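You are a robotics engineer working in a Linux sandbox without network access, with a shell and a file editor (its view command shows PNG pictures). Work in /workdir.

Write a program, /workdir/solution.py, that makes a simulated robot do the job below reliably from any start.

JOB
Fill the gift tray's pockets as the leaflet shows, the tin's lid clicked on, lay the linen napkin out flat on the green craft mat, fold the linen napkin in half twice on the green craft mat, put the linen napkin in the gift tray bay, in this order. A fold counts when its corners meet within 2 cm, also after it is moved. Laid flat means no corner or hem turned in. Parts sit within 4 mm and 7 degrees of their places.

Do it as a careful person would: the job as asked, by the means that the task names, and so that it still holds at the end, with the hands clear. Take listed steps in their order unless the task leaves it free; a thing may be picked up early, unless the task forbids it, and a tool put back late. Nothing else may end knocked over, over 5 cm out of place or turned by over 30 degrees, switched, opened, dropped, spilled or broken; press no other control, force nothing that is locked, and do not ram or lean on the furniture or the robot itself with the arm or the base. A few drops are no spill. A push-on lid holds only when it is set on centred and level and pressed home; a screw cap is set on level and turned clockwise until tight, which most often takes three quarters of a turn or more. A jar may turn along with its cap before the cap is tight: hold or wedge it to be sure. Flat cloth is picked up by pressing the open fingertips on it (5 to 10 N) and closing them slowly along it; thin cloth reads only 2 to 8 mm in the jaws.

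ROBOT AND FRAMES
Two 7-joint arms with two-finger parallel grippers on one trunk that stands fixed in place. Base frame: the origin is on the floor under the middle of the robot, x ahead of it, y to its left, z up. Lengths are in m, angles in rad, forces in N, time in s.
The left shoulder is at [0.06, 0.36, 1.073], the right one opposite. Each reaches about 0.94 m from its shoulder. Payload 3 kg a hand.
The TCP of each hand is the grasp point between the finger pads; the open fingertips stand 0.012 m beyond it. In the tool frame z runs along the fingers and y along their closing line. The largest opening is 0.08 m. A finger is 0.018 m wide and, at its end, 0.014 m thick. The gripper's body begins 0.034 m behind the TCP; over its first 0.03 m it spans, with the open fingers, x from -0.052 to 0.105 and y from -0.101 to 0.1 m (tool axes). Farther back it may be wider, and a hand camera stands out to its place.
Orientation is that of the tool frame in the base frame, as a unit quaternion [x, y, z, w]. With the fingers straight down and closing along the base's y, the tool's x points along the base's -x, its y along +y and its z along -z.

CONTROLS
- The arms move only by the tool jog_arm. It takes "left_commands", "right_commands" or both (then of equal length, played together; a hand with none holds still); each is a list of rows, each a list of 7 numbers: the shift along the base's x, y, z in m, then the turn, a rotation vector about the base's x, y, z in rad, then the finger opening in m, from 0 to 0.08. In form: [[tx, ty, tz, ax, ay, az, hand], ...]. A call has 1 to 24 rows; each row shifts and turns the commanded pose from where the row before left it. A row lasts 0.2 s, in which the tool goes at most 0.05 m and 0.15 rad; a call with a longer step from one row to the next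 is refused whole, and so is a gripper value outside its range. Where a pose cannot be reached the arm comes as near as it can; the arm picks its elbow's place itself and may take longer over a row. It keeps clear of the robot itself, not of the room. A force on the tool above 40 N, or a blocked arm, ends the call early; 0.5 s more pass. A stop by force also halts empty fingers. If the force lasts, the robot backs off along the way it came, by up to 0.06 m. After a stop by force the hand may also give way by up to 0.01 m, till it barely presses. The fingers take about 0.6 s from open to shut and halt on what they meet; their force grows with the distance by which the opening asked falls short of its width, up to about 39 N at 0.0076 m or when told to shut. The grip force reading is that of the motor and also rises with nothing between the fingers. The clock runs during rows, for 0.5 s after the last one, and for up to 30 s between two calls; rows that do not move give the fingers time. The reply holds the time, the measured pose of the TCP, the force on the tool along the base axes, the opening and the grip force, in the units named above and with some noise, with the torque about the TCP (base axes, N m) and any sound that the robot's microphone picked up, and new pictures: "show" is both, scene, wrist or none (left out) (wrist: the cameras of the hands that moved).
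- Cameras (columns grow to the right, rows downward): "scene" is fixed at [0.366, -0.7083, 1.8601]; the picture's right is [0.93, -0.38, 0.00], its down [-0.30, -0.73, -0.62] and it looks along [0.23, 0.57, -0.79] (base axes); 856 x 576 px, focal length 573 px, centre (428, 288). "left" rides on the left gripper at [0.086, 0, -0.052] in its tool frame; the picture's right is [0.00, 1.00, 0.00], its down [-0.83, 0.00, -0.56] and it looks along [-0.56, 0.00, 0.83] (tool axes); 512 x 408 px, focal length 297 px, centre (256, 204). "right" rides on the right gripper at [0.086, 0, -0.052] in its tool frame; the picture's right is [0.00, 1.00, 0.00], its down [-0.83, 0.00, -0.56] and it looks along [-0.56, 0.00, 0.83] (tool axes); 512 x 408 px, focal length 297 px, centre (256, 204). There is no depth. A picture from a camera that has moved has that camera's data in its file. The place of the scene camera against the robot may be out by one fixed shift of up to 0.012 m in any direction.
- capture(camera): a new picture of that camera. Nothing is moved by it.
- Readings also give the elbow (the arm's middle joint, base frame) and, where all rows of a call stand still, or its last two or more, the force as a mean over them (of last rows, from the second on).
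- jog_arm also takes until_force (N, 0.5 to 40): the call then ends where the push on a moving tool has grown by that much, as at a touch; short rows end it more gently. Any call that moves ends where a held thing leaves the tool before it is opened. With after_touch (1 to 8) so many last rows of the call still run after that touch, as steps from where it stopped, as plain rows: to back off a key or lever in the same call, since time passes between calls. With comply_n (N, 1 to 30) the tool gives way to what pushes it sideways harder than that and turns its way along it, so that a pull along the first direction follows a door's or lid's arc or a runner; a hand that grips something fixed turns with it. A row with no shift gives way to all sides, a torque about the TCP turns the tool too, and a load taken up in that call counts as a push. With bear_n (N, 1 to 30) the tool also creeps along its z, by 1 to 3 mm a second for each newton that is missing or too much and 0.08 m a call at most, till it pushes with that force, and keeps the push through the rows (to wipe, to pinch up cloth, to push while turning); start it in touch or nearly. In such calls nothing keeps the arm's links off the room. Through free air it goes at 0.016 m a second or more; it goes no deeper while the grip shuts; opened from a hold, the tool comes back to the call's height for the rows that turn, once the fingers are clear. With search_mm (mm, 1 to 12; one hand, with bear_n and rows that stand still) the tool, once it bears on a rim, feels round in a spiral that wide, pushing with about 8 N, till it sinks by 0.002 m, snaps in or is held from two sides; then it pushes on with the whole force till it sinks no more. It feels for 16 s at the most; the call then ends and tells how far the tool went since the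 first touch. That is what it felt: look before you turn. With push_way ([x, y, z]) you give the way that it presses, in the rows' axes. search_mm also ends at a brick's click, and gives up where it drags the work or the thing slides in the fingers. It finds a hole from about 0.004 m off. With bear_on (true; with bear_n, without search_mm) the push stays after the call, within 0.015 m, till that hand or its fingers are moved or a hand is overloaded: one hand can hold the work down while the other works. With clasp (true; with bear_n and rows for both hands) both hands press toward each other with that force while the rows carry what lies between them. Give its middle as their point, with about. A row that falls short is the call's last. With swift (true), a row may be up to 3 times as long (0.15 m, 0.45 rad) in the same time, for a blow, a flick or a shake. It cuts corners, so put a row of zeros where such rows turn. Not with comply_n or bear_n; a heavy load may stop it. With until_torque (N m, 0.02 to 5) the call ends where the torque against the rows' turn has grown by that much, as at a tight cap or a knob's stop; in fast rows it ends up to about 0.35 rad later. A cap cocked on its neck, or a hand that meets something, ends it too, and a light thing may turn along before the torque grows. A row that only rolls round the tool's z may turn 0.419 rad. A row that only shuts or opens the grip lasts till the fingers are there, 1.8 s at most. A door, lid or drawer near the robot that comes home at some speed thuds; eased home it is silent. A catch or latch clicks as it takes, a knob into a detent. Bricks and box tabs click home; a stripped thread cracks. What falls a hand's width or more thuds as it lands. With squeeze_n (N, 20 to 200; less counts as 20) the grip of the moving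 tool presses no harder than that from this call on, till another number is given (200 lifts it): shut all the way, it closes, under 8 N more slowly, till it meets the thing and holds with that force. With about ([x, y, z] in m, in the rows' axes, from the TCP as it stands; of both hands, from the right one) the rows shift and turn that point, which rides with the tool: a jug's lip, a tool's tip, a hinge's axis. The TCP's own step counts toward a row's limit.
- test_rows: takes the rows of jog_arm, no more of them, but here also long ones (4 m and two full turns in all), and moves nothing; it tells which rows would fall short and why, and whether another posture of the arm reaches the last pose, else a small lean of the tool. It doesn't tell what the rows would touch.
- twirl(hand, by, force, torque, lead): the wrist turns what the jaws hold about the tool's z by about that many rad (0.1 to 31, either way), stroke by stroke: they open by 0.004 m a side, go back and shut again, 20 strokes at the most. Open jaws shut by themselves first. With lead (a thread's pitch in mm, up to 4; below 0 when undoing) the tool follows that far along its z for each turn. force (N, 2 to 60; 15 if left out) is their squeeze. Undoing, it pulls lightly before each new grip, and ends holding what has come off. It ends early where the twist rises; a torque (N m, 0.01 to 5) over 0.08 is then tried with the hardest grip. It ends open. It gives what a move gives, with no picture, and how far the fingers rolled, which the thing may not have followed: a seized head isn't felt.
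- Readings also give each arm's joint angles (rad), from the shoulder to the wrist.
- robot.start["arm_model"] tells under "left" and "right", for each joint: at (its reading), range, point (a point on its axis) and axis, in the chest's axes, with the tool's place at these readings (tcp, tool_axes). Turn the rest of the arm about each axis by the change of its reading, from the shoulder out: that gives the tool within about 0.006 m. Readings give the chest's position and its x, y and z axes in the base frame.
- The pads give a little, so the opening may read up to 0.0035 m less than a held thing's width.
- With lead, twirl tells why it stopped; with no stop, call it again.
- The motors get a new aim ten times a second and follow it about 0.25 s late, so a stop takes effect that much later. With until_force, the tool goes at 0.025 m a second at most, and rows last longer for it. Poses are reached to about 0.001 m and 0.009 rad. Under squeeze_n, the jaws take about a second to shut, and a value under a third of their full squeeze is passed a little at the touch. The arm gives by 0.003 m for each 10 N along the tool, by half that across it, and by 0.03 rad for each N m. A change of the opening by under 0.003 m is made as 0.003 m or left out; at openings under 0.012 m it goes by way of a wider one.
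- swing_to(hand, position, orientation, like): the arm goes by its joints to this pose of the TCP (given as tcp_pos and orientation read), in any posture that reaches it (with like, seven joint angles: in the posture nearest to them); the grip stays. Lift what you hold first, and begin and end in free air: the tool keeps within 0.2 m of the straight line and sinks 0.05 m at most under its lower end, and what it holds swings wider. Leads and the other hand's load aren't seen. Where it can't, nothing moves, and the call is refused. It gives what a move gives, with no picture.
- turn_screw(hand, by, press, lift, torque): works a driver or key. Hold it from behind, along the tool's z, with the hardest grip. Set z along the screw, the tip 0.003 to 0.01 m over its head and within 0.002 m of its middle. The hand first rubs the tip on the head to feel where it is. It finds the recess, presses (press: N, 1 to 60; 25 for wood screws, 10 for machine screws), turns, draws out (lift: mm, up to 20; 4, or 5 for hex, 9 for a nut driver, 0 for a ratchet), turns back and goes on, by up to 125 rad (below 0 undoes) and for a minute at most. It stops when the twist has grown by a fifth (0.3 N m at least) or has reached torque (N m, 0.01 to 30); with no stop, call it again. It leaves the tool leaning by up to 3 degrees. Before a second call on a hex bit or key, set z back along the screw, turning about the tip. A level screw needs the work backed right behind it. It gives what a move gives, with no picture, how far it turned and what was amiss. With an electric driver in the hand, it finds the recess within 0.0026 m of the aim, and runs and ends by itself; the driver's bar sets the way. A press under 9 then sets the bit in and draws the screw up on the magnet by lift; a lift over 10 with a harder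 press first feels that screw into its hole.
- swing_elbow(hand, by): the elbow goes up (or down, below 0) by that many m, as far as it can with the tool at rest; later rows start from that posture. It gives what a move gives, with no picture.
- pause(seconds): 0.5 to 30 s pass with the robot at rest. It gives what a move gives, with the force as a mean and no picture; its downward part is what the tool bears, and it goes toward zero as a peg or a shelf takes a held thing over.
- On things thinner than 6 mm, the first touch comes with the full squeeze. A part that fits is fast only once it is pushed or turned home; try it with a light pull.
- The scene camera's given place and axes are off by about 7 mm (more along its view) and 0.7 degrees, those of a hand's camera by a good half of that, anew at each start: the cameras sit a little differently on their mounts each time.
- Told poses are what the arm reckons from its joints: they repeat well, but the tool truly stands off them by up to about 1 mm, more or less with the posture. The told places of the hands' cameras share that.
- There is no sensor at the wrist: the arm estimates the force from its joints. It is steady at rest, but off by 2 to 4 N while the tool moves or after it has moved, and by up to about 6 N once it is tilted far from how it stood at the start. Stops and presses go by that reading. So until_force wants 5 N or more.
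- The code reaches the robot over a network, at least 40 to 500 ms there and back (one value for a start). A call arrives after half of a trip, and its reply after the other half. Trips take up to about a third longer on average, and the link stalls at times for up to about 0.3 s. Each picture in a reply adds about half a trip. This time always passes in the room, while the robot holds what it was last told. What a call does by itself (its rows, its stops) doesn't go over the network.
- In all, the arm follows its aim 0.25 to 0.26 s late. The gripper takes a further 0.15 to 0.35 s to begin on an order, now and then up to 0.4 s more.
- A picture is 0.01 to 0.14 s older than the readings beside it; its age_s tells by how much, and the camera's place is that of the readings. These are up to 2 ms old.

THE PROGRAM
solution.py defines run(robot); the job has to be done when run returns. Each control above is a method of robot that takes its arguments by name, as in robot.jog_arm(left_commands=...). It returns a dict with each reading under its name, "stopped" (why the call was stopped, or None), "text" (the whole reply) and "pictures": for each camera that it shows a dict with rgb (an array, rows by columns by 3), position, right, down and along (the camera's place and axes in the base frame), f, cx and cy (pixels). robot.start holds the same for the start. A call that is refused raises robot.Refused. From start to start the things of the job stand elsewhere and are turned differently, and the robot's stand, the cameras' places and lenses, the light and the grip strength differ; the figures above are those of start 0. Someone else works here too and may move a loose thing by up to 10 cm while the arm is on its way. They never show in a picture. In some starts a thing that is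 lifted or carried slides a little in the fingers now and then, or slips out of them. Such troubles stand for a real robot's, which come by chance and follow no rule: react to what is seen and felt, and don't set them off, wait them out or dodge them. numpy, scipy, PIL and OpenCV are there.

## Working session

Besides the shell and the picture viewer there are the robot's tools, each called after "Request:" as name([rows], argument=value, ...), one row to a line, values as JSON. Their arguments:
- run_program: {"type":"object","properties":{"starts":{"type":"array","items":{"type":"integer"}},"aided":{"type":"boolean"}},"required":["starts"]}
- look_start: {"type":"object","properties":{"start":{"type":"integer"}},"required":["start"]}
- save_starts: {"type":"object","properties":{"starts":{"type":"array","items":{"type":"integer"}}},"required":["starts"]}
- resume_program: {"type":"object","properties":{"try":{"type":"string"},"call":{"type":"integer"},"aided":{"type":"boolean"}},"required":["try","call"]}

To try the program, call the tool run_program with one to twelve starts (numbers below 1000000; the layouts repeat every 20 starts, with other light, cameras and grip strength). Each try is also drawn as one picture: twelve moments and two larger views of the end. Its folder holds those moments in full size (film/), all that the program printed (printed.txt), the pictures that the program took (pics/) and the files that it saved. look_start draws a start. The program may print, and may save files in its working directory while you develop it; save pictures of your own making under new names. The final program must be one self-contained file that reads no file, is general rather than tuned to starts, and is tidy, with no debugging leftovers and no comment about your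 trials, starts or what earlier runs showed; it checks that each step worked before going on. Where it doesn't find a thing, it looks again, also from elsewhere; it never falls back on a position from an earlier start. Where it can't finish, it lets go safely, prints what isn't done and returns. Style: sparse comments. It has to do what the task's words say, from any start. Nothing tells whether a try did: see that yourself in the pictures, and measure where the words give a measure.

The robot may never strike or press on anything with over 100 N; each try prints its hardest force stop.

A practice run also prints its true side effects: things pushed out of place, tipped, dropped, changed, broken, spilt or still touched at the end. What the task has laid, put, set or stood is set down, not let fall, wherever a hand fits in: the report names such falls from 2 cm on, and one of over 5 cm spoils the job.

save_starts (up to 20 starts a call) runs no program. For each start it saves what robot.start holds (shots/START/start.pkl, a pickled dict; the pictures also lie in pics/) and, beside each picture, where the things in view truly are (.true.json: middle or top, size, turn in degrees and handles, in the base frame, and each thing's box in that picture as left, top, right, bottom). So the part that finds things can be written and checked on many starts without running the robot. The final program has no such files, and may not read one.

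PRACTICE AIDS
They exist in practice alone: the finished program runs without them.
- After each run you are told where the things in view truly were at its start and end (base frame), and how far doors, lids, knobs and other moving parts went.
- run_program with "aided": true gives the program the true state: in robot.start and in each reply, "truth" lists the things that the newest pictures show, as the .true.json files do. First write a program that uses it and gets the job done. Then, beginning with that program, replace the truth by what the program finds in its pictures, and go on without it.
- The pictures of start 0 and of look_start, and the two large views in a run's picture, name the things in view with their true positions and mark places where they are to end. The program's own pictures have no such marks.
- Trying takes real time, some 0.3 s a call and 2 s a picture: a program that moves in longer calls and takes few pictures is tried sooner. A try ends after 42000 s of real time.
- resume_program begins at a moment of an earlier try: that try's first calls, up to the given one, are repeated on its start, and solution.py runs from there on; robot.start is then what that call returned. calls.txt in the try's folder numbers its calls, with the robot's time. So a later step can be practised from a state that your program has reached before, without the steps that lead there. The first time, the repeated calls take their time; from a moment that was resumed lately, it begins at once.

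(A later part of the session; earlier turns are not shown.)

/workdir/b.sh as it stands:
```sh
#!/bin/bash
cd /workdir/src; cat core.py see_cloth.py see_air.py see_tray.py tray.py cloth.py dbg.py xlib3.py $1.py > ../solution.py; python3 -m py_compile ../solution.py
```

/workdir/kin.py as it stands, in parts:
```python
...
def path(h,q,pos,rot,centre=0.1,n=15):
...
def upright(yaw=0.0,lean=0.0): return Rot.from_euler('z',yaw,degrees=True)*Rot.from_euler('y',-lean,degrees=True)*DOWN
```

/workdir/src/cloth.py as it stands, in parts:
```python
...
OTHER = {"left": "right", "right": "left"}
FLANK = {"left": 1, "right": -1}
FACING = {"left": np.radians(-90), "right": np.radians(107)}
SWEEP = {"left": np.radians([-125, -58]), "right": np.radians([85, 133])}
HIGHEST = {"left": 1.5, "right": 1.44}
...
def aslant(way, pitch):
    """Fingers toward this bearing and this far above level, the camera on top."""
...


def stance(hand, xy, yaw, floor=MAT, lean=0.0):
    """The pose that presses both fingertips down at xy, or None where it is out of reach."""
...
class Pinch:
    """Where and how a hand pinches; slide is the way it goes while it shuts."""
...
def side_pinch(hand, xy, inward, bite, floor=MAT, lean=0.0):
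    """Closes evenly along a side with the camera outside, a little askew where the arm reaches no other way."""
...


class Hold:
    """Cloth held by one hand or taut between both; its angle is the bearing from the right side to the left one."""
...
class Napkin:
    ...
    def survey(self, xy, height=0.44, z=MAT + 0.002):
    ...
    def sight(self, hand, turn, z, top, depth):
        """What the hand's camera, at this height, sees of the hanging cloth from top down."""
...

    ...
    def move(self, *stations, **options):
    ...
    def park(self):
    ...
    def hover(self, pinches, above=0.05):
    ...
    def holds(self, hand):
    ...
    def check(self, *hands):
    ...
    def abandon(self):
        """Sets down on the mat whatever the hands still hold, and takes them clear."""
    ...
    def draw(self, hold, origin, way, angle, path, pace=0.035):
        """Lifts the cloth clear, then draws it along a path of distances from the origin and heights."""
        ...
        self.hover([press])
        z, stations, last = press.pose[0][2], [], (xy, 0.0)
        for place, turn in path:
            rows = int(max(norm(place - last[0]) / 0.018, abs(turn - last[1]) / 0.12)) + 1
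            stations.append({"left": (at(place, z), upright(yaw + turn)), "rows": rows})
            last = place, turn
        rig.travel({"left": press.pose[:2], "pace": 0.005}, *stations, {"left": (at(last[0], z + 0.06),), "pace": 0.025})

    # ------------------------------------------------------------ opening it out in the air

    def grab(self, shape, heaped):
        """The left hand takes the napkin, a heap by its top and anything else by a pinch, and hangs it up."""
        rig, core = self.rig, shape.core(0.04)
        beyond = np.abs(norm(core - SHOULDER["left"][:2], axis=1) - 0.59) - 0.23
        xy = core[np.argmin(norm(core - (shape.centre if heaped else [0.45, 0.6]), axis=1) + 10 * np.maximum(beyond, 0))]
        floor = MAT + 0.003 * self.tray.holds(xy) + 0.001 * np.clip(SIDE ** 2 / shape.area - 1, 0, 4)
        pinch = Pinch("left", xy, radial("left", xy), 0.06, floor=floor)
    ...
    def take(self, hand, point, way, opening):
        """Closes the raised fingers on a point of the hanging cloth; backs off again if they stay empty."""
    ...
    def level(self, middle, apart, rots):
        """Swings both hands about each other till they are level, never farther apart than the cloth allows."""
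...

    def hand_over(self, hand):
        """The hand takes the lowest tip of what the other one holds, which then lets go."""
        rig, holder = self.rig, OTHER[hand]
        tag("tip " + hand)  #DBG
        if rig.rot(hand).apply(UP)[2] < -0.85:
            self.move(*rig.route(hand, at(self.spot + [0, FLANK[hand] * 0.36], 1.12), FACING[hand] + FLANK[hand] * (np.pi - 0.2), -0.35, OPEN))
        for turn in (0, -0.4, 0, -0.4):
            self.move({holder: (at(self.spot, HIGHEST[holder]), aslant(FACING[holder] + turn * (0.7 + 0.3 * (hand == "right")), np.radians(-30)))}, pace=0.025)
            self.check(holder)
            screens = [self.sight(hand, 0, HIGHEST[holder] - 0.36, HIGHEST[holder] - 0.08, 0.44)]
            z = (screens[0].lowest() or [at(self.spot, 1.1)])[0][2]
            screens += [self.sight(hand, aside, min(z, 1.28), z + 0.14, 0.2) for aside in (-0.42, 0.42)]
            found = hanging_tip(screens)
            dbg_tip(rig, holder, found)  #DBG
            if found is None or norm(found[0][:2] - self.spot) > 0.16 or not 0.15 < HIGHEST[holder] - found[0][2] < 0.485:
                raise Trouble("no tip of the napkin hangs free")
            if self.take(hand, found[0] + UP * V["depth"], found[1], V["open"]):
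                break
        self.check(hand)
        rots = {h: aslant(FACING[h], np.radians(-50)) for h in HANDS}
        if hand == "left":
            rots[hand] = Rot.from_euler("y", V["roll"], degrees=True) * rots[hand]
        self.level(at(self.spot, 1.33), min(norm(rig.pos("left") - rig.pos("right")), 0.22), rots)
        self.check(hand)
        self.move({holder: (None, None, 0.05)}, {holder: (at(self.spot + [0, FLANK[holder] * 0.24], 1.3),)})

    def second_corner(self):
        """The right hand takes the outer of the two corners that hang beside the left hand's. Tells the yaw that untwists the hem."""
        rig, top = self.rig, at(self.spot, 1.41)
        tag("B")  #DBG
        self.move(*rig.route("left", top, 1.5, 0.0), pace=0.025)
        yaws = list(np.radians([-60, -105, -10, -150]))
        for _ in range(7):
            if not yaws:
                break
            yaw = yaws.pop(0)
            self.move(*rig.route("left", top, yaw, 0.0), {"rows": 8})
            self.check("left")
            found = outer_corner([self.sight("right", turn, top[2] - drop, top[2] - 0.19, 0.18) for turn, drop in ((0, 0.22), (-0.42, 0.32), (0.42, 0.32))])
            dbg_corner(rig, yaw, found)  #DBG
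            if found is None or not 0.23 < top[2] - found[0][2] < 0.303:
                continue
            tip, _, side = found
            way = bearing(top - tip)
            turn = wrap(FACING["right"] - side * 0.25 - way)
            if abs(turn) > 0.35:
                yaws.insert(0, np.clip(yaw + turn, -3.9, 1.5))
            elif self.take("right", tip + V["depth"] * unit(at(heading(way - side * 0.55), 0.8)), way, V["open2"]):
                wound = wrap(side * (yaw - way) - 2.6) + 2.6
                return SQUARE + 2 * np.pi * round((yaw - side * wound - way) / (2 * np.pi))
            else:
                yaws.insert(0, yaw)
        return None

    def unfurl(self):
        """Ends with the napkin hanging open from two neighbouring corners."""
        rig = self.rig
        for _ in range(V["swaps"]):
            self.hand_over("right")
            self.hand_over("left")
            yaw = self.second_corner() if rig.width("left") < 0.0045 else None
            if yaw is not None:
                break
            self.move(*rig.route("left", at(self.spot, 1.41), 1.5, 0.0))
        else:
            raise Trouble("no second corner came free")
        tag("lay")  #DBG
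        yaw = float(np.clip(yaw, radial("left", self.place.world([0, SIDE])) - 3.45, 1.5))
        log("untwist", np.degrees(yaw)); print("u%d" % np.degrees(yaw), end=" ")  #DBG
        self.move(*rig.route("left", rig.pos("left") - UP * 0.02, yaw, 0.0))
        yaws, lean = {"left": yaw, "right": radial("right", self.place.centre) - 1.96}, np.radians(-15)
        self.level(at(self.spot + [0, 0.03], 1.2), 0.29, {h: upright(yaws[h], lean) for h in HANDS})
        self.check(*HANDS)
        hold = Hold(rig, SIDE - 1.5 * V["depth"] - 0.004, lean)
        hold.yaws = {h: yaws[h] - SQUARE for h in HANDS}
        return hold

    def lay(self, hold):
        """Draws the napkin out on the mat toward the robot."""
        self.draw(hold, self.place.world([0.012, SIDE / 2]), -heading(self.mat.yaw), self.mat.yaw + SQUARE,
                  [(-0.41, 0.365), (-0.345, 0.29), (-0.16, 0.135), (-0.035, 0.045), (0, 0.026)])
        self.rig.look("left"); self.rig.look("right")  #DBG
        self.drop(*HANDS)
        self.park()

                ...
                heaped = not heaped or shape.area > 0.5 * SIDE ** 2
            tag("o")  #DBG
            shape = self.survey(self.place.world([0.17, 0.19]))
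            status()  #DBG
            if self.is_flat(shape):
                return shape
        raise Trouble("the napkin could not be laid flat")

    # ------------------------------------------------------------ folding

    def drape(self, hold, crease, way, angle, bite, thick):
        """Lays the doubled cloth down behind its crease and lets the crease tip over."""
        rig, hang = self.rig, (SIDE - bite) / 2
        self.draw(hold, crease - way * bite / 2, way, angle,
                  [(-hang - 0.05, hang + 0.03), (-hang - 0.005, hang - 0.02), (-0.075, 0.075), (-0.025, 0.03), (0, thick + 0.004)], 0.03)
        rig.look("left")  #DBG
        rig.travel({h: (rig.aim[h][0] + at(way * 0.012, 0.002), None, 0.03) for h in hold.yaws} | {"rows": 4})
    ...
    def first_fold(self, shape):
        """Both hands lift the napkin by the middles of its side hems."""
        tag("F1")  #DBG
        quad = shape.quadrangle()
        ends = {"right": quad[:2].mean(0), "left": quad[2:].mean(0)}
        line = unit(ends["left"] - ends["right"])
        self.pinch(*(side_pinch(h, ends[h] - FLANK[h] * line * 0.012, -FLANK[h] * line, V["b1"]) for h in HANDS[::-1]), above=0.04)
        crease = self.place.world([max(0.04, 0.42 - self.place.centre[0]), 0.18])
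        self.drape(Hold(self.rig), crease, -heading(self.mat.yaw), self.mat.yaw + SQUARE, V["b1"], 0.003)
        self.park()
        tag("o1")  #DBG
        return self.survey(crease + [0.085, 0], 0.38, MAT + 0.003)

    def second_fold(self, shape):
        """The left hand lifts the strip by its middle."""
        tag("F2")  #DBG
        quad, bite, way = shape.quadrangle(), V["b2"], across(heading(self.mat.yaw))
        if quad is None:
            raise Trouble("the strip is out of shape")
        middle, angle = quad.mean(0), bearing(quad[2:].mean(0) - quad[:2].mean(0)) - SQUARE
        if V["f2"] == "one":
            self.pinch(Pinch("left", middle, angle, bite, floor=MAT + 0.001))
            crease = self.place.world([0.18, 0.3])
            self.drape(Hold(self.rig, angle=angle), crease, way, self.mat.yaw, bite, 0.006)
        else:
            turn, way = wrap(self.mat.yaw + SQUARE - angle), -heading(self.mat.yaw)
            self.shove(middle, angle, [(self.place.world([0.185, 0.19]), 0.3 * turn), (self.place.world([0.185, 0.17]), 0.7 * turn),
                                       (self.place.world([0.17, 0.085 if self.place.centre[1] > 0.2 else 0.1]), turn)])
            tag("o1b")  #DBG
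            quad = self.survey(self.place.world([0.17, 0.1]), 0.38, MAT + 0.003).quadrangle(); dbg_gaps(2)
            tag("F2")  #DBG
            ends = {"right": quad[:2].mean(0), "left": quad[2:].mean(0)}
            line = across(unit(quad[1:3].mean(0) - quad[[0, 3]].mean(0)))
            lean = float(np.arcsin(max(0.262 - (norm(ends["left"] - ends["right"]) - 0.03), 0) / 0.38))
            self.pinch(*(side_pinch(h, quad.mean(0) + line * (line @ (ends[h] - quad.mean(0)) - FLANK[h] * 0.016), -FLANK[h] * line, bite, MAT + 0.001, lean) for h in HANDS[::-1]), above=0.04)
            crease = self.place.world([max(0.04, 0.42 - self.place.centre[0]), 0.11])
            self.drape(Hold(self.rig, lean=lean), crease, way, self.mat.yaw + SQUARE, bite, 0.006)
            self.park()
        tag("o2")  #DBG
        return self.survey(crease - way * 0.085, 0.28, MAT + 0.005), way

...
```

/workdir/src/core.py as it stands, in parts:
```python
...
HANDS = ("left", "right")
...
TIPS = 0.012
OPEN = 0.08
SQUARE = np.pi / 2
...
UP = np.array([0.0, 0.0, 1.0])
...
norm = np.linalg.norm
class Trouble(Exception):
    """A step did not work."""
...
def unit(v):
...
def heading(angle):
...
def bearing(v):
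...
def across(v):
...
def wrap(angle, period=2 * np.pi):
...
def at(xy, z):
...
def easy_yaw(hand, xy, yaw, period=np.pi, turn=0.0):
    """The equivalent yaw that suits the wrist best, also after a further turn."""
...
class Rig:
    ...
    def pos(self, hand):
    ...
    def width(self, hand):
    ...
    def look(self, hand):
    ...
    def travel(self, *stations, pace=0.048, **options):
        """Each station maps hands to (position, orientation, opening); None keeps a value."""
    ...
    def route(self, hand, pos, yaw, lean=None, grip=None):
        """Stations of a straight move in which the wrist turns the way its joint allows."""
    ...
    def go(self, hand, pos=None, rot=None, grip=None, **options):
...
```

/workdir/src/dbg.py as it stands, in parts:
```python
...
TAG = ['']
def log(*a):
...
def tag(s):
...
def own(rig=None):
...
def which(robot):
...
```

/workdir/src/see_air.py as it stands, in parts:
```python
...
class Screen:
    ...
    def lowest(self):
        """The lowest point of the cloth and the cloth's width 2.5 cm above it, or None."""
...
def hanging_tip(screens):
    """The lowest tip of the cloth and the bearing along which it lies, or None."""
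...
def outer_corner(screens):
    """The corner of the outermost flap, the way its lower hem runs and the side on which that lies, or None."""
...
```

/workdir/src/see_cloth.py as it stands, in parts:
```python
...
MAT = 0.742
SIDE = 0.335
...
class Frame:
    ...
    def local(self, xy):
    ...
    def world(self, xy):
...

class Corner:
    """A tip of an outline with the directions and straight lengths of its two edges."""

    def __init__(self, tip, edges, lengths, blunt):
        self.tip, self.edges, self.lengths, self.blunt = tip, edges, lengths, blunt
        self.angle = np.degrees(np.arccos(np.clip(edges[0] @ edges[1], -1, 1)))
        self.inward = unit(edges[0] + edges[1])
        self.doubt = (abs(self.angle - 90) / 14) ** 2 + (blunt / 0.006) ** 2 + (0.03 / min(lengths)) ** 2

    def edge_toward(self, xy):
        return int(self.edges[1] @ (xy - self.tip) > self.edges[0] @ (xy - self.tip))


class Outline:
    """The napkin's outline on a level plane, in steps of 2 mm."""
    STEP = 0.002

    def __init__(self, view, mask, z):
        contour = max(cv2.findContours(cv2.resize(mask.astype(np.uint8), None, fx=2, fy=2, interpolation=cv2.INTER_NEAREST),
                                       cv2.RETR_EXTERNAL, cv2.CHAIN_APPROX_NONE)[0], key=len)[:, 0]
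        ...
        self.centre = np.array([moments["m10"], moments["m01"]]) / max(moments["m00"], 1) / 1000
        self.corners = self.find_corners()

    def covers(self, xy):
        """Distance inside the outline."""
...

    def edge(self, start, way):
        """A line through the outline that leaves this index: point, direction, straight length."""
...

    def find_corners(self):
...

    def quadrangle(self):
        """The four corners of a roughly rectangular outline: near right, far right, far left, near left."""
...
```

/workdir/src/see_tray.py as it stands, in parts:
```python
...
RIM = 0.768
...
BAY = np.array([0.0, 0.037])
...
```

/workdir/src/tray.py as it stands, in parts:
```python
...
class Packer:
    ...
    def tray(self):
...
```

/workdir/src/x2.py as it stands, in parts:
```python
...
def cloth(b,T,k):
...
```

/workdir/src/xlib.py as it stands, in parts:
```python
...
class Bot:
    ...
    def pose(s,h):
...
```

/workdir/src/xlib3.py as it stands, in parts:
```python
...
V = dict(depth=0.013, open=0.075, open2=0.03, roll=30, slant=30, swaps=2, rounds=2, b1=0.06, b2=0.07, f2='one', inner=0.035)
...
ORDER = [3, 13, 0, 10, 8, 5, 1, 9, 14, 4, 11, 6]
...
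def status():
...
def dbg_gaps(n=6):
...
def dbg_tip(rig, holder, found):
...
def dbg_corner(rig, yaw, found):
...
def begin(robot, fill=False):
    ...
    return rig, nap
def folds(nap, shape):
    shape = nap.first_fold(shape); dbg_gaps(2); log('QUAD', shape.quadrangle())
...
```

```bash
cd /workdir; cp src/cloth.py src/cloth_v5.py; python3 - <<'E'
import re
s=open('src/cloth.py').read()
def sub(name, nxt, new):
    global s
    a=s.index('    def '+name+'('); b=s.index(nxt,a+10) if nxt else len(s)
    s=s[:a]+new.lstrip('\n')+s[b:]
sub('shove','    # ------------------------------------------------------------ opening', '''
    def shove(self, xy, yaw, path, floor):
        """The left fingertips press on the cloth and take it along a path of places and turns."""
        rig, turn = self.rig, path[-1][1]
        yaw = easy_yaw("left", xy, yaw, turn=turn)
        press = Pinch("left", xy, yaw, OPEN, floor=floor)
        self.hover([press])
        z, stations, last = press.pose[0][2], [], (xy, 0.0)
        for place, turn in path:
            rows = int(max(norm(place - last[0]) / 0.018, abs(turn - last[1]) / 0.12)) + 1
            stations.append({"left": (at(place, z), upright(yaw + turn)), "rows": rows})
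            last = place, turn
        rig.travel({"left": press.pose[:2], "pace": 0.005}, *stations, {"left": (at(last[0], z + 0.06),), "pace": 0.025})

''')
sub('hand_over','    def second_corner','''
    def hand_over(self, hand):
        """The hand takes the lowest tip of what the other one holds, which then lets go."""
        rig, holder = self.rig, OTHER[hand]
        top = at(self.spot, HIGHEST[holder])
        tag("tip " + hand)  #DBG
        if rig.rot(hand).apply(UP)[2] < -0.85:
            self.move(*rig.route(hand, at(self.spot + [0, FLANK[hand] * 0.36], 1.12), FACING[hand] + FLANK[hand] * (np.pi - 0.2), -0.35, OPEN))
        for attempt in range(4):
            self.move({holder: (top, aslant(FACING[holder] - attempt % 2 * (0.4 if hand == "right" else 0.28), np.radians(-30)))}, pace=0.025)
            self.check(holder)
            for drop in (0.36, 0.22):
                screens = [self.sight(hand, 0, top[2] - drop, top[2] - 0.04, 0.48)]
                if low := screens[0].lowest():
                    screens += [self.sight(hand, aside, min(low[0][2], 1.32), low[0][2] + 0.14, 0.2) for aside in (-0.42, 0.42)]
                    break
            found = hanging_tip(screens)
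            dbg_tip(rig, holder, found)  #DBG
            if found is None or norm(found[0][:2] - self.spot) > 0.16 or not 0.11 < top[2] - found[0][2] < 0.485:
                raise Trouble("no tip of the napkin hangs free")
            if self.take(hand, found[0] + UP * (V["depth"] + 0.005 * (hand == "right") + 0.009 * attempt), found[1], V["open"]):
                break
        self.check(hand)
        self.level(at(self.spot, 1.33), np.clip(norm(rig.pos("left") - rig.pos("right")), 0.12, 0.22), {h: aslant(FACING[h], np.radians(-50)) for h in HANDS})
        self.check(hand)
        self.move({holder: (None, None, 0.05)}, {holder: (at(self.spot + [0, FLANK[holder] * 0.24], 1.3),)})

''')
sub('second_corner','    def unfurl','''
    def second_corner(self):
        """The right hand takes the higher of the two corners that hang beside the left hand's. Tells the yaw that untwists the hem."""
        rig, top = self.rig, at(self.spot, 1.41)
        tag("B")  #DBG
        self.move(*rig.route("left", top, 1.5, 0.0), pace=0.025)
        yaws, misses = list(np.radians([-65, -130, -195, 5, 70])), 0
        for _ in range(8):
            if not yaws or misses > 1:
                break
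            yaw = yaws.pop(0)
            self.move(*rig.route("left", top, yaw, 0.0), {"rows": 8})
            self.check("left")
            found = outer_corner([self.sight("right", turn, top[2] - drop, top[2] - 0.19, 0.18) for turn, drop in ((0, 0.22), (-0.42, 0.32), (0.42, 0.32))])
            dbg_corner(rig, yaw, found)  #DBG
            if found is None or not 0.23 < top[2] - found[0][2] < 0.303:
                continue
            tip, hem, side = found
            inward = bearing(top - tip)
            way = bearing(hem) + np.clip(wrap(inward - bearing(hem)), -0.6, 0.6)
            turn = wrap(FACING["right"] - way)
            if abs(turn) > 0.5:
                yaws.insert(0, np.clip(wrap(yaw + turn + 1.2) - 1.2, -3.9, 1.5))
            elif self.take("right", tip + (V["depthB"] + 0.006 * misses) * unit(hem + unit(top - tip)), way, V["open2"]):
                wound = wrap(side * (yaw - inward) - 2.6) + 2.6
                log("WOUND", side, np.degrees(wound))  #DBG
                return SQUARE + 2 * np.pi * round((yaw - side * wound - inward) / (2 * np.pi))
            else:
                yaws.insert(0, yaw)
                misses += 1
        return None

''')
s=s.replace('''self.draw(hold, self.place.world([0.012, SIDE / 2]), -heading(self.mat.yaw), self.mat.yaw + SQUARE,''','''self.draw(hold, self.place.world([0.026, SIDE / 2]), -heading(self.mat.yaw), self.mat.yaw + SQUARE - 0.04,''')
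sub('is_flat','    # ------------------------------------------------------------ folding','''
    def is_flat(self, shape, slack=1.0):
        quad = shape.quadrangle()
        sides = norm(quad - np.roll(quad, 1, 0), axis=1)
        skew = norm(quad[1] - quad[3]) - norm(quad[0] - quad[2])
        dent, blunt = shape.flaws(quad)
        log("flat?", sides, "skew %.4f dent %.4f blunt %.4f area %.3f" % (skew, dent, blunt, shape.area / SIDE ** 2), self.place.local(quad).ravel())  #DBG
        return (sides.min() > SIDE - 0.016 and dent < 0.009 and blunt < 0.012 and abs(skew) < 0.01 * slack and self.mat.holds(quad, -0.003).all()
                and side_pinch("right", quad[:2].mean(0) + [0, 0.018], quad[3] - quad[0], 0.06).pose is not None)

    def smooth(self, shape):
        """Both hands press on opposite corners and draw them apart to where they belong."""
        tag("S")  #DBG
        ends = dict(zip(("right", "left"), shape.quadrangle()[[0, 2]]))
        line, diagonal = unit(ends["left"] - ends["right"]), heading(self.mat.yaw + np.pi / 4)
        presses, goals = [], {}
        for hand, corner in ends.items():
            inset = next((d for d in np.arange(0.036, 0.1, 0.004) if shape.covers(corner - FLANK[hand] * line * d) > 0.02), 0.1)
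            presses.append(Pinch(hand, corner - FLANK[hand] * line * inset, bearing(line), 0.012))
            goal = self.place.world([0.002, 0.002]) + diagonal * (inset if hand == "right" else V["diag"] - inset)
            goals[hand] = stance(hand, goal, bearing(diagonal), lean=presses[-1].pose[2] if presses[-1].pose else 0.0)
        if None in goals.values():
            raise Trouble("the napkin is out of reach")
        self.hover(presses, 0.04)
        self.move({p.hand: p.pose[:2] for p in presses} | {"pace": 0.005}, {h: goal[:2] for h, goal in goals.items()} | {"pace": 0.008, "rows": 5},
                  {h: (goal[0] + UP * 0.06,) for h, goal in goals.items()} | {"pace": 0.02})
        self.park()

    def flatten(self, shape, heaped):
        for _ in range(V["rounds"]):
            if time.time() - _T0 > V["wall"]: break  #DBG
            try:
                tag("grab")  #DBG
                self.grab(shape, heaped)
                self.lay(self.unfurl())
                heaped = False
                for attempt in range(4):
                    tag("o")  #DBG
                    shape = self.survey(self.place.world([0.17, 0.19]))
                    status()  #DBG
                    if shape.area < 0.75 * SIDE ** 2 or shape.quadrangle() is None:
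                        break
                    if self.is_flat(shape, 1 + 0.3 * attempt):
                        return shape
                    if attempt < 3:
                        self.smooth(shape)
            except Trouble as trouble:
                log("TROUBLE", trouble); print("!" + TAG[0], str(trouble)[-18:] if "early" not in str(trouble) else str(trouble)[20:70], end="; ")  #DBG
                self.abandon()
                tag("o")  #DBG
                shape = self.survey(self.place.world([0.17, 0.19]))
                heaped = not heaped and shape.area < 0.3 * SIDE ** 2
        raise Trouble("the napkin could not be laid flat")

''')
s=s.replace('ends[h] - FLANK[h] * line * 0.012, -FLANK[h] * line, V["b1"]','ends[h] - FLANK[h] * line * V["in1"], -FLANK[h] * line, V["b1"]')
sub('second_fold',None,'''
    def turn_strip(self, shape):
        """Turns the strip on the mat till it points at the robot, its crease to the right."""
        tag("R")  #DBG
        quad = shape.quadrangle()
        angle = bearing(quad[2:].mean(0) - quad[:2].mean(0)) - SQUARE
        turn, end = wrap(self.mat.yaw + SQUARE - angle), np.array([0.17, 0.085 if self.place.centre[1] > 0.2 else 0.1])
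        self.shove(quad.mean(0), angle, [(self.place.world([0.185, 0.19]), 0.3 * turn), (self.place.world([0.185, 0.17]), 0.7 * turn),
                                         (self.place.world(end), turn)], MAT)
        tag("o1b")  #DBG
        return self.survey(self.place.world(end), 0.38, MAT + 0.003)

    def second_fold(self, shape):
        """Both hands, leaning apart, lift the strip by the middles of its long sides."""
        tag("F2")  #DBG
        quad, bite, way = shape.quadrangle(), V["b2"], -heading(self.mat.yaw)
        line, middle = across(unit(quad[1:3].mean(0) - quad[[0, 3]].mean(0))), quad.mean(0)
        half = line @ (quad[2:].mean(0) - middle) - V["in2"]
        lean = float(np.arcsin(max(0.264 - 2 * half, 0) / 0.38))
        self.pinch(*(side_pinch(h, middle + FLANK[h] * half * line, -FLANK[h] * line, bite, MAT + 0.001, lean) for h in HANDS[::-1]), above=0.04)
        crease = self.place.world([max(0.06, 0.42 - self.place.centre[0]), 0.1])
        self.drape(Hold(self.rig, lean=lean), crease, way, self.mat.yaw + SQUARE, bite, 0.006)
        self.park()
        tag("o2")  #DBG
        return self.survey(crease - way * 0.085, 0.28, MAT + 0.005)

    def line_up(self, shape, way):
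        """Slides the packet to where it can be drawn along this way into the bay."""
        tag("U")  #DBG
        quad, goal = shape.quadrangle(), self.tray.world(BAY) - way * (0.345 if V["t"] != "edge" else 0.26)
        ahead = quad[1:3].mean(0) - quad[[0, 3]].mean(0)
        turn, lead = wrap(self.tray.yaw - bearing(ahead)), 0.03 * (V["t"] != "edge")
        self.shove(quad.mean(0) + lead * unit(ahead), bearing(ahead), [(goal + lead * heading(self.tray.yaw), turn)], MAT + 0.002)
        tag("o2b")  #DBG
        return self.survey(goal, 0.28, MAT + 0.005)

    def stow(self, shape, way):
        """Takes the packet by its closed corner and draws it over the rim into the bay."""
        tag("T")  #DBG
        rig, quad, inner = self.rig, shape.quadrangle(), V["inner"]
        front = quad[0] if V["t"] != "edge" else quad[:2].mean(0)
        if V["t"] == "pleat":
            xy = front - way * 0.045
            pinch, held = Pinch("left", xy, easy_yaw("left", xy, bearing(way)), 0.04, floor=MAT + 0.002), 0.045
        else:
            opening = inner + 0.012
            xy = front + way * (opening / 2 - inner)
            pinch, held = Pinch("left", xy, bearing(way) + SQUARE, opening, -way * (opening - 0.008) / 2, MAT + 0.002), inner - 0.01
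        self.pinch(pinch, above=0.06)
        log("T width", rig.width("left"))  #DBG
        start, end = rig.pos("left")[:2], self.tray.world(BAY) + way * (norm(front - quad.mean(0)) - held + V["over"])
        rot = upright(pinch.yaw)
        self.move({"left": (at(start + way * 0.02, V["lift"]), rot)}, {"left": (at((start + end) / 2, V["lift"]),)}, pace=0.015)
        rig.look("left")  #DBG
        self.move({"left": (at(end - way * 0.04, V["lift"]),)}, {"left": (at(end, RIM + TIPS + 0.004),)}, pace=0.015)
        rig.look("left")  #DBG
        rig.travel({"left": (None, None, 0.04), "rows": 4})
        rig.travel({"left": (at(end + way * 0.015, 0.8),), "pace": 0.01}, {"left": (at(end + way * 0.015, 0.88),)})
        tag("o3")  #DBG
        return self.survey(self.tray.world(BAY), 0.3, MAT + 0.008)
''')
open('src/cloth.py','w').write(s)
s=open('src/see_cloth.py').read()
a=s.index('class Corner:'); b=s.index('class Outline:'); s=s[:a]+s[b:]
s=s.replace('        self.corners = self.find_corners()\n','')
a=s.index('    def edge(self'); b=s.index('    def quadrangle'); s=s[:a]+'''    def flaws(self, quad):
        """How far the outline strays from the quadrangle's sides, and how far it stays from its corners."""
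        dents = [cv2.pointPolygonTest(np.float32(quad * 1000), tuple(map(float, p * 1000)), True) for p in self.points]
        return np.abs(dents).max() / 1000, norm(self.points - quad[:, None], axis=2).min(1).max()

'''+s[b:]
open('src/see_cloth.py','w').write(s)
s=open('src/xlib3.py').read()
s=re.sub(r'V = dict\(.*',"V = dict(depth=0.016, depthB=0.017, open=0.075, open2=0.03, swaps=3, rounds=3, b1=0.06, b2=0.06, in1=0.016, in2=0.016, inner=0.035, diag=0.47, t='corner', lift=0.795, over=0.0, wall=2100, fill=False)",s,1)
s=s[:s.index('def folds')]+'''def worst(n):
    c = own(); return sorted(norm(c[i] - c[j]) for i in range(4) for j in range(i))[n - 1]
def logquad(shape):
    q = shape.quadrangle()
    if q is None: raise Trouble('out of shape')
    log('QUAD', TAG[0], norm(q - np.roll(q, 1, 0), axis=1), 'flaws', np.array(shape.flaws(q)), 'area %.3f' % (shape.area / SIDE ** 2), q.mean(0))
    return shape
def transfer(nap, shape):
    way = -unit(nap.tray.axes.sum(0)) if V['t'] != 'edge' else -nap.tray.axes[1]
    shape = nap.line_up(shape, way); dbg_gaps(); logquad(shape)
    shape = nap.stow(shape, way); dbg_gaps(); logquad(shape); log('bay', nap.tray.world(BAY))
    return shape
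def folds(nap, shape):
    shape = nap.first_fold(shape); dbg_gaps(2); logquad(shape)
    shape = nap.turn_strip(shape); dbg_gaps(2); logquad(shape)
    shape = nap.second_fold(shape); dbg_gaps(); logquad(shape)
    return transfer(nap, shape)
'''
open('src/xlib3.py','w').write(s)
E
cat > src/x23.py <<'E'
VAR = {k: dict(t=['corner', 'pleat', 'corner', 'edge'][i % 4], inner=[0.03, 0.04][(i // 2) % 2], b2=[0.05, 0.07, 0.06][i % 3], fill=i % 2 == 0) for i, k in enumerate(ORDER)}
@guarded
def run(robot):
    V.update(VAR[which(robot)]); log(V); rig, nap = begin(robot, V['fill'])
    tag('o'); shape = nap.flatten(nap.survey(nap.tray.world([0.21, 0.065])), True); print('@%d' % rig.ncall, V['t'], end=' ')
    folds(nap, shape)
E
./b.sh x23; cat mock.py | head -80
```

```text
import sys,os,pickle,json,numpy as np,cv2
from scipy.spatial.transform import Rotation as Rot
class Mock:
    class Refused(Exception): pass
    def __init__(s,k,g):
        s.start=pickle.load(open(f'/workdir/shots/{k}/start.pkl','rb')); s.g=g
        T={}
        for c in('scene','left','right'):
            for t in json.load(open(f'/workdir/shots/{k}/pics/000_{c}.true.json'))['things']: T[t['name']]=t
        s.T=T; T['linen napkin']['lies_open']=1; s.start['truth']=list(T.values()); s.M=np.array(T['green craft mat']['top'][:2])
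        s.st={k:v for k,v in s.start.items() if k not in('pictures','arm_model')}; s.st['text']=''
        s.yaw={h:0.0 for h in('left','right')}; s.said=set()
    def rep(s): return dict(s.st,pictures={},stopped=None)
    def jog_arm(s,**a):
        for h in('left','right'):
            rows=a.get(h+'_commands')
            if rows is None: continue
            assert 1<=len(rows)<=24
            for r in rows:
                m=3 if a.get('swift') else 1
                assert np.linalg.norm(r[:3])<=0.05*m+1e-9 and np.linalg.norm(r[3:6])<=0.15*m+1e-9 and 0<=r[6]<=0.08,r
                p=np.array(s.st[h+'_tcp_pos'])+r[:3]; R=Rot.from_rotvec(r[3:6])*Rot.from_quat(s.st[h+'_orientation'])
                s.st[h+'_tcp_pos']=p.tolist(); s.st[h+'_orientation']=R.as_quat().tolist(); s.st[h+'_grip_width']=max(r[6],0.002)
                y=R.apply([0,1,0]); s.yaw[h]+=s.g['wrap'](np.arctan2(y[1],y[0])-np.pi/2-s.yaw[h])
                q=list(s.st[h+'_joint angles']); q[6]=(s.yaw[h]-s.g['radial'](h,p))*(1 if h=='left' else -1); s.st[h+'_joint angles']=q
                d=s.g['stretch'](h,p,R)
                if h=='right' and p[2]<0.78: s.last=p[:2]
                if (not 0.24<d<0.705 or (not -3.64<q[6]<2.07 and R.apply([0,0,1])[2]<-0.8)) and (s.g['TAG'][0],h) not in s.said: s.said.add((s.g['TAG'][0],h)); print('  !',s.g['TAG'][0],h,p.round(3),round(d,3),round(q[6],2))
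        W=[np.array(s.st[h+'_tcp_pos'])-0.19*Rot.from_quat(s.st[h+'_orientation']).apply([0,0,1]) for h in('left','right')]
        if np.linalg.norm(W[0]-W[1])<0.248: print('  ! wrists',s.g['TAG'][0],np.linalg.norm(W[0]-W[1]))
        s.st['t']+=0.5+0.2*len(rows or a.get('left_commands')); return s.rep()
    def pause(s,**a): return s.rep()
    def capture(s,camera):
        R=Rot.from_quat(s.st[camera+'_orientation']); pos=np.array(s.st[camera+'_tcp_pos'])+R.apply([0.086,0,-0.052])
        p=dict(position=pos,right=R.apply([0,1,0]),down=R.apply([-0.829,0,-0.559]),along=R.apply([-0.559,0,0.829]),f=297.,cx=256,cy=204,rgb=np.zeros((408,512,3),np.uint8))
        v=s.g['View'](p); xy=v.on_plane(np.stack(np.meshgrid(np.arange(512),np.arange(408)),-1),0.743)[...,:2]
        im=p['rgb']; im[:]=(180,150,110); im[(np.abs(xy-s.M)<[0.265,0.29]).all(-1)]=(60,90,75)
        g=s.g; t=g['TAG'][0]; H=g['heading']; nap=g['NAP'][0]
        if t.startswith('tip') or t=='B':
            h='left' if t in('B','tip right') else 'right'; A=np.array(s.st[h+'_tcp_pos']); side=s.side; im[:]=(190,185,175)
            u=np.linspace(0,1,61); phi=s.yaw[h]+np.pi-side*3.7+side*u*7.5
            P=A+np.c_[(0.06-0.03*u)[:,None]*H(phi).T,-np.interp(u,[0,.3,.42,.5,.58,.7,1],[.275,.33,.38,.44,.38,.34,.32])]
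            for i in sorted(range(60),key=lambda i:((pos-P[i])[:2]@H(phi[i])>0,-i)):
                out=(pos-P[i])[:2]@H(phi[i])>0; k=(1-0.9*u[i]) if out else 0.3
                cv2.fillConvexPoly(im,np.int32(v.project([A,P[i],P[i+1]])*16),tuple(np.array([170,80,55])*max(k,.3)),cv2.LINE_AA,4)
            s.T['linen napkin']['own_corners']=np.array([A,P[0],P[30],P[60]]).tolist(); cv2.imwrite('last.png',im[...,::-1])
        else:
            sq=np.array([[0,0],[1,0],[1,1],[0,1.]]); W=nap.place.world if nap.place else None
            poly=(s.M+[0.02,-0.5]+sq*0.15 if t=='mat' or g['ROUND'][0]==1 else W([.05,.02]+sq*[.165,.335]) if t=='o1' else W([.0,.003]+sq*[.335,.165]) if t=='o1b'
                  else W([.08,.1]+sq*.165) if t=='o2' else s.M+[-0.2,-0.52]+sq*0.167 if t=='o3' else W(sq*.335))
            m=np.ones(xy.shape[:2],bool); c=poly.mean(0)
            for a,b in zip(poly,np.roll(poly,-1,0)):
                n=np.array([a[1]-b[1],b[0]-a[0]]); m&=((xy-a)@n)*((c-a)@n)>0
            im[m]=(140,68,48)
        return dict(s.rep(),pictures={camera:p})
if __name__=='__main__':
    src=open('/workdir/solution.py').read(); os.chdir('/workdir/mockdir')
    for k in map(int,sys.argv[1:]):
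        g={}; exec(compile(src,'solution','exec'),g); g['NAP']=[]; g['ROUND']=[0]; t0=g['tag']; g['tag']=lambda t,g=g,t0=t0:(t0(t),g['ROUND'].__setitem__(0,g['ROUND'][0]+(t=='o')))
        init=g['Napkin'].__init__
        def ini(self,*a,init=init,g=g): init(self,*a); g['NAP'].append(self)
        g['Napkin'].__init__=ini
        m=Mock(k,g); m.side=[-1,1][k%2]; m.T['linen napkin'].setdefault('own_corners',np.zeros((4,3)).tolist())
        g['Packer'].prepare=lambda self,m=m:setattr(self,'rim',np.r_[m.M+[-0.12,-0.48],0.768,0,0,0]); g['Packer'].fill=lambda self:None
        print('start',k); g['run'](m); print(' t',round(m.st['t']))<stdin>:213: DeprecationWarning: 'count' is passed as positional argument
```

```bash
cd /workdir; python3 - <<'E'
s=open('mock.py').read()
s=s.replace("else s.M+[-0.2,-0.52]+sq*0.167 if t=='o3' else W(sq*.335))","else s.M+[-0.2,-0.52]+sq*0.167 if t=='o3' else s.M+([0.04,-0.28] if g['V']['t']!='edge' else [-0.2,-0.27])+sq*0.167 if t=='o2b' else W(sq*.331+[0.002,0.002]-(g['ROUND'][0]==2)*sq[:,::-1]*[0.02,0]))")
open('mock.py','w').write(s)
E
python3 mock.py 3 13 0 10 8 1 4 6 2>&1 | cut -c1-260
```

```text
start 3
filled r20/20 l20/15 .?????r20/20 l20/15 .?????r20/20 l20/15 .?????!B d corner came free; r20/20 l20/15 .?????r20/20 l20/15 .?????r20/20 l20/15 .?????!B d corner came free; r20/20 l20/15 .?????r20/20 l20/15 .?????r20/20 l20/15 .?????!B d corner came free; END 
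 t 924
start 13
r20/20 l20/15 .?????r20/20 l20/15 .?????r20/20 l20/15 .?????!B d corner came free; r20/20 l20/15 .?????r20/20 l20/15 .?????r20/20 l20/15 .?????!B d corner came free; r20/20 l20/15 .?????r20/20 l20/15 .?????r20/20 l20/15 .?????!B d corner came free; END o the n
 t 924
start 0
filled r20/20 l20/16 ..B20/17 u85 =1.00 =1.00 @76 corner o1 [72, 139] h66 o1b [72, 139] h66 o2 [321, 442] h66   ! U left [0.839 0.201 0.755] 0.716 0.2
o2b [321, 442] h66 o3 [321, 442] h66  t 201
start 10
r20/20 l20/16 ..B20/17 u85 =1.00 =1.00 @76 edge o1 [72, 139] h66 o1b [72, 139] h66 o2 [321, 442] h66 o2b [321, 442] h66 o3 [321, 442] h66  t 197
start 8
filled r20/20 l20/16 ..B20/17 u85 =1.00 =1.00 @76 corner o1 [72, 139] h66 o1b [72, 139] h66 o2 [321, 442] h66   ! U left [0.824 0.158 0.755] 0.711 0.26
o2b [321, 442] h66 o3 [321, 442] h66  t 199
start 1
filled r20/20 l20/15 .?????r20/20 l20/15 .?????r20/20 l20/15 .?????!B d corner came free; r20/20 l20/15 .?????r20/20 l20/15 .?????r20/20 l20/15 .?????!B d corner came free; r20/20 l20/15 .?????r20/20 l20/15 .?????r20/20 l20/15 .?????!B d corner came free; END 
 t 920
start 4
r20/20 l20/16 ..B20/17 u85 =1.00 =1.00 @76 pleat o1 [72, 139] h66 o1b [72, 139] h66 o2 [321, 442] h66 o2b [321, 442] h66 o3 [321, 442] h66  t 201
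start 6
r20/20 l20/16 ..B20/17 u85 =1.00 =1.00 @76 edge o1 [72, 139] h66 o1b [72, 139] h66 o2 [321, 442] h66 o2b [321, 442] h66 o3 [321, 442] h66  t 195
```

```bash
cd /workdir; python3 - <<'E'
s=open('src/cloth.py').read()
s=s.replace('''            turn = wrap(FACING["right"] - way)
            if abs(turn) > 0.5:
                yaws.insert(0, np.clip(wrap(yaw + turn + 1.2) - 1.2, -3.9, 1.5))
''','''            turn = wrap(FACING["right"] - side * 0.3 - way)
            way = np.clip(FACING["right"] + wrap(way - FACING["right"]), *SWEEP["right"])
            if abs(wrap(way - bearing(hem))) > 0.9 or abs(wrap(way - inward)) > 1.15:
                yaws.insert(0, np.clip(wrap(yaw + turn + 1.2) - 1.2, -3.9, 1.5))
''')
a=s.index('    def shove('); b=s.index('    # ------------------------------------------------------------ opening')
s=s[:a]+'''    def shove(self, xy, yaw, path, floor):
        """The left fingertips press on the cloth and take it along a path of places and turns."""
        yaw = easy_yaw("left", xy, yaw, turn=path[-1][1])
        path = [(xy, 0.0)] + path
        presses = [Pinch("left", place, yaw + turn, OPEN, floor=floor) for place, turn in path]
        if any(p.pose is None for p in presses):
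            raise Trouble("the napkin is out of reach")
        self.hover(presses[:1])
        stations = [{"left": b.pose[:2], "rows": int(max(norm(b.xy - a.xy) / 0.018, abs(b.yaw - a.yaw) / 0.12)) + 1} for a, b in zip(presses, presses[1:])]
        self.rig.travel({"left": presses[0].pose[:2], "pace": 0.005}, *stations, {"left": (presses[-1].pose[0] + UP * 0.06,), "pace": 0.025})

'''+s[b:]
s=s.replace('(0.345 if V["t"] != "edge" else 0.26)','(0.335 if V["t"] != "edge" else 0.26)').replace('0.03 * (V["t"] != "edge")','0.025 * (V["t"] != "edge")')
s=s.replace('[(goal + lead * heading(self.tray.yaw), turn)], MAT + 0.002)','[(quad.mean(0) + t * (goal - quad.mean(0)) + lead * heading(self.tray.yaw), t * turn) for t in (0.4, 0.7, 1)], MAT + 0.002)')
open('src/cloth.py','w').write(s)
E
./b.sh x23; python3 mock.py 3 13 0 8 1 2>&1 | cut -c1-260; grep -h CORNER mockdir/log.txt | head -3
```

```text
start 3
filled r20/20 l20/15 ..B20/16 u-164 =1.00 =1.00 @75 corner o1 [72, 139] h66 o1b [72, 139] h66 o2 [321, 442] h66 o2b [321, 442] h66 o3 [321, 442] h66  t 200
start 13
r20/20 l20/15 ..B20/16 u-155 =1.00 =1.00 @75 pleat o1 [72, 139] h66 o1b [72, 139] h66 o2 [321, 442] h66 o2b [321, 442] h66 o3 [321, 442] h66  t 201
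start 0
filled r20/20 l20/16 ..B20/16 u85 =1.00 =1.00 @76 corner o1 [72, 139] h66 o1b [72, 139] h66 o2 [321, 442] h66 o2b [321, 442] h66 o3 [321, 442] h66  t 200
start 8
filled r20/20 l20/16 ..B20/16 u85 =1.00 =1.00 @76 corner o1 [72, 139] h66 o1b [72, 139] h66 o2 [321, 442] h66 o2b [321, 442] h66 o3 [321, 442] h66  t 198
start 1
filled r20/20 l20/15 ..B20/16 u-197 =1.00 =1.00 @75 corner o1 [72, 139] h66 o1b [72, 139] h66 o2 [321, 442] h66 o2b [321, 442] h66 o3 [321, 442] h66  t 200
CORNER yaw -65.0 B [  -7.  -60. -275.] D [  27.  -14. -320.] ('err', [-1.0, -1.0, -0.0], 4, 1)
CORNER yaw -14.0 B [  42.  -43. -275.] D [  27.   12. -320.] ('err', [-1.0, -0.0, -0.0], 52, 1)
```

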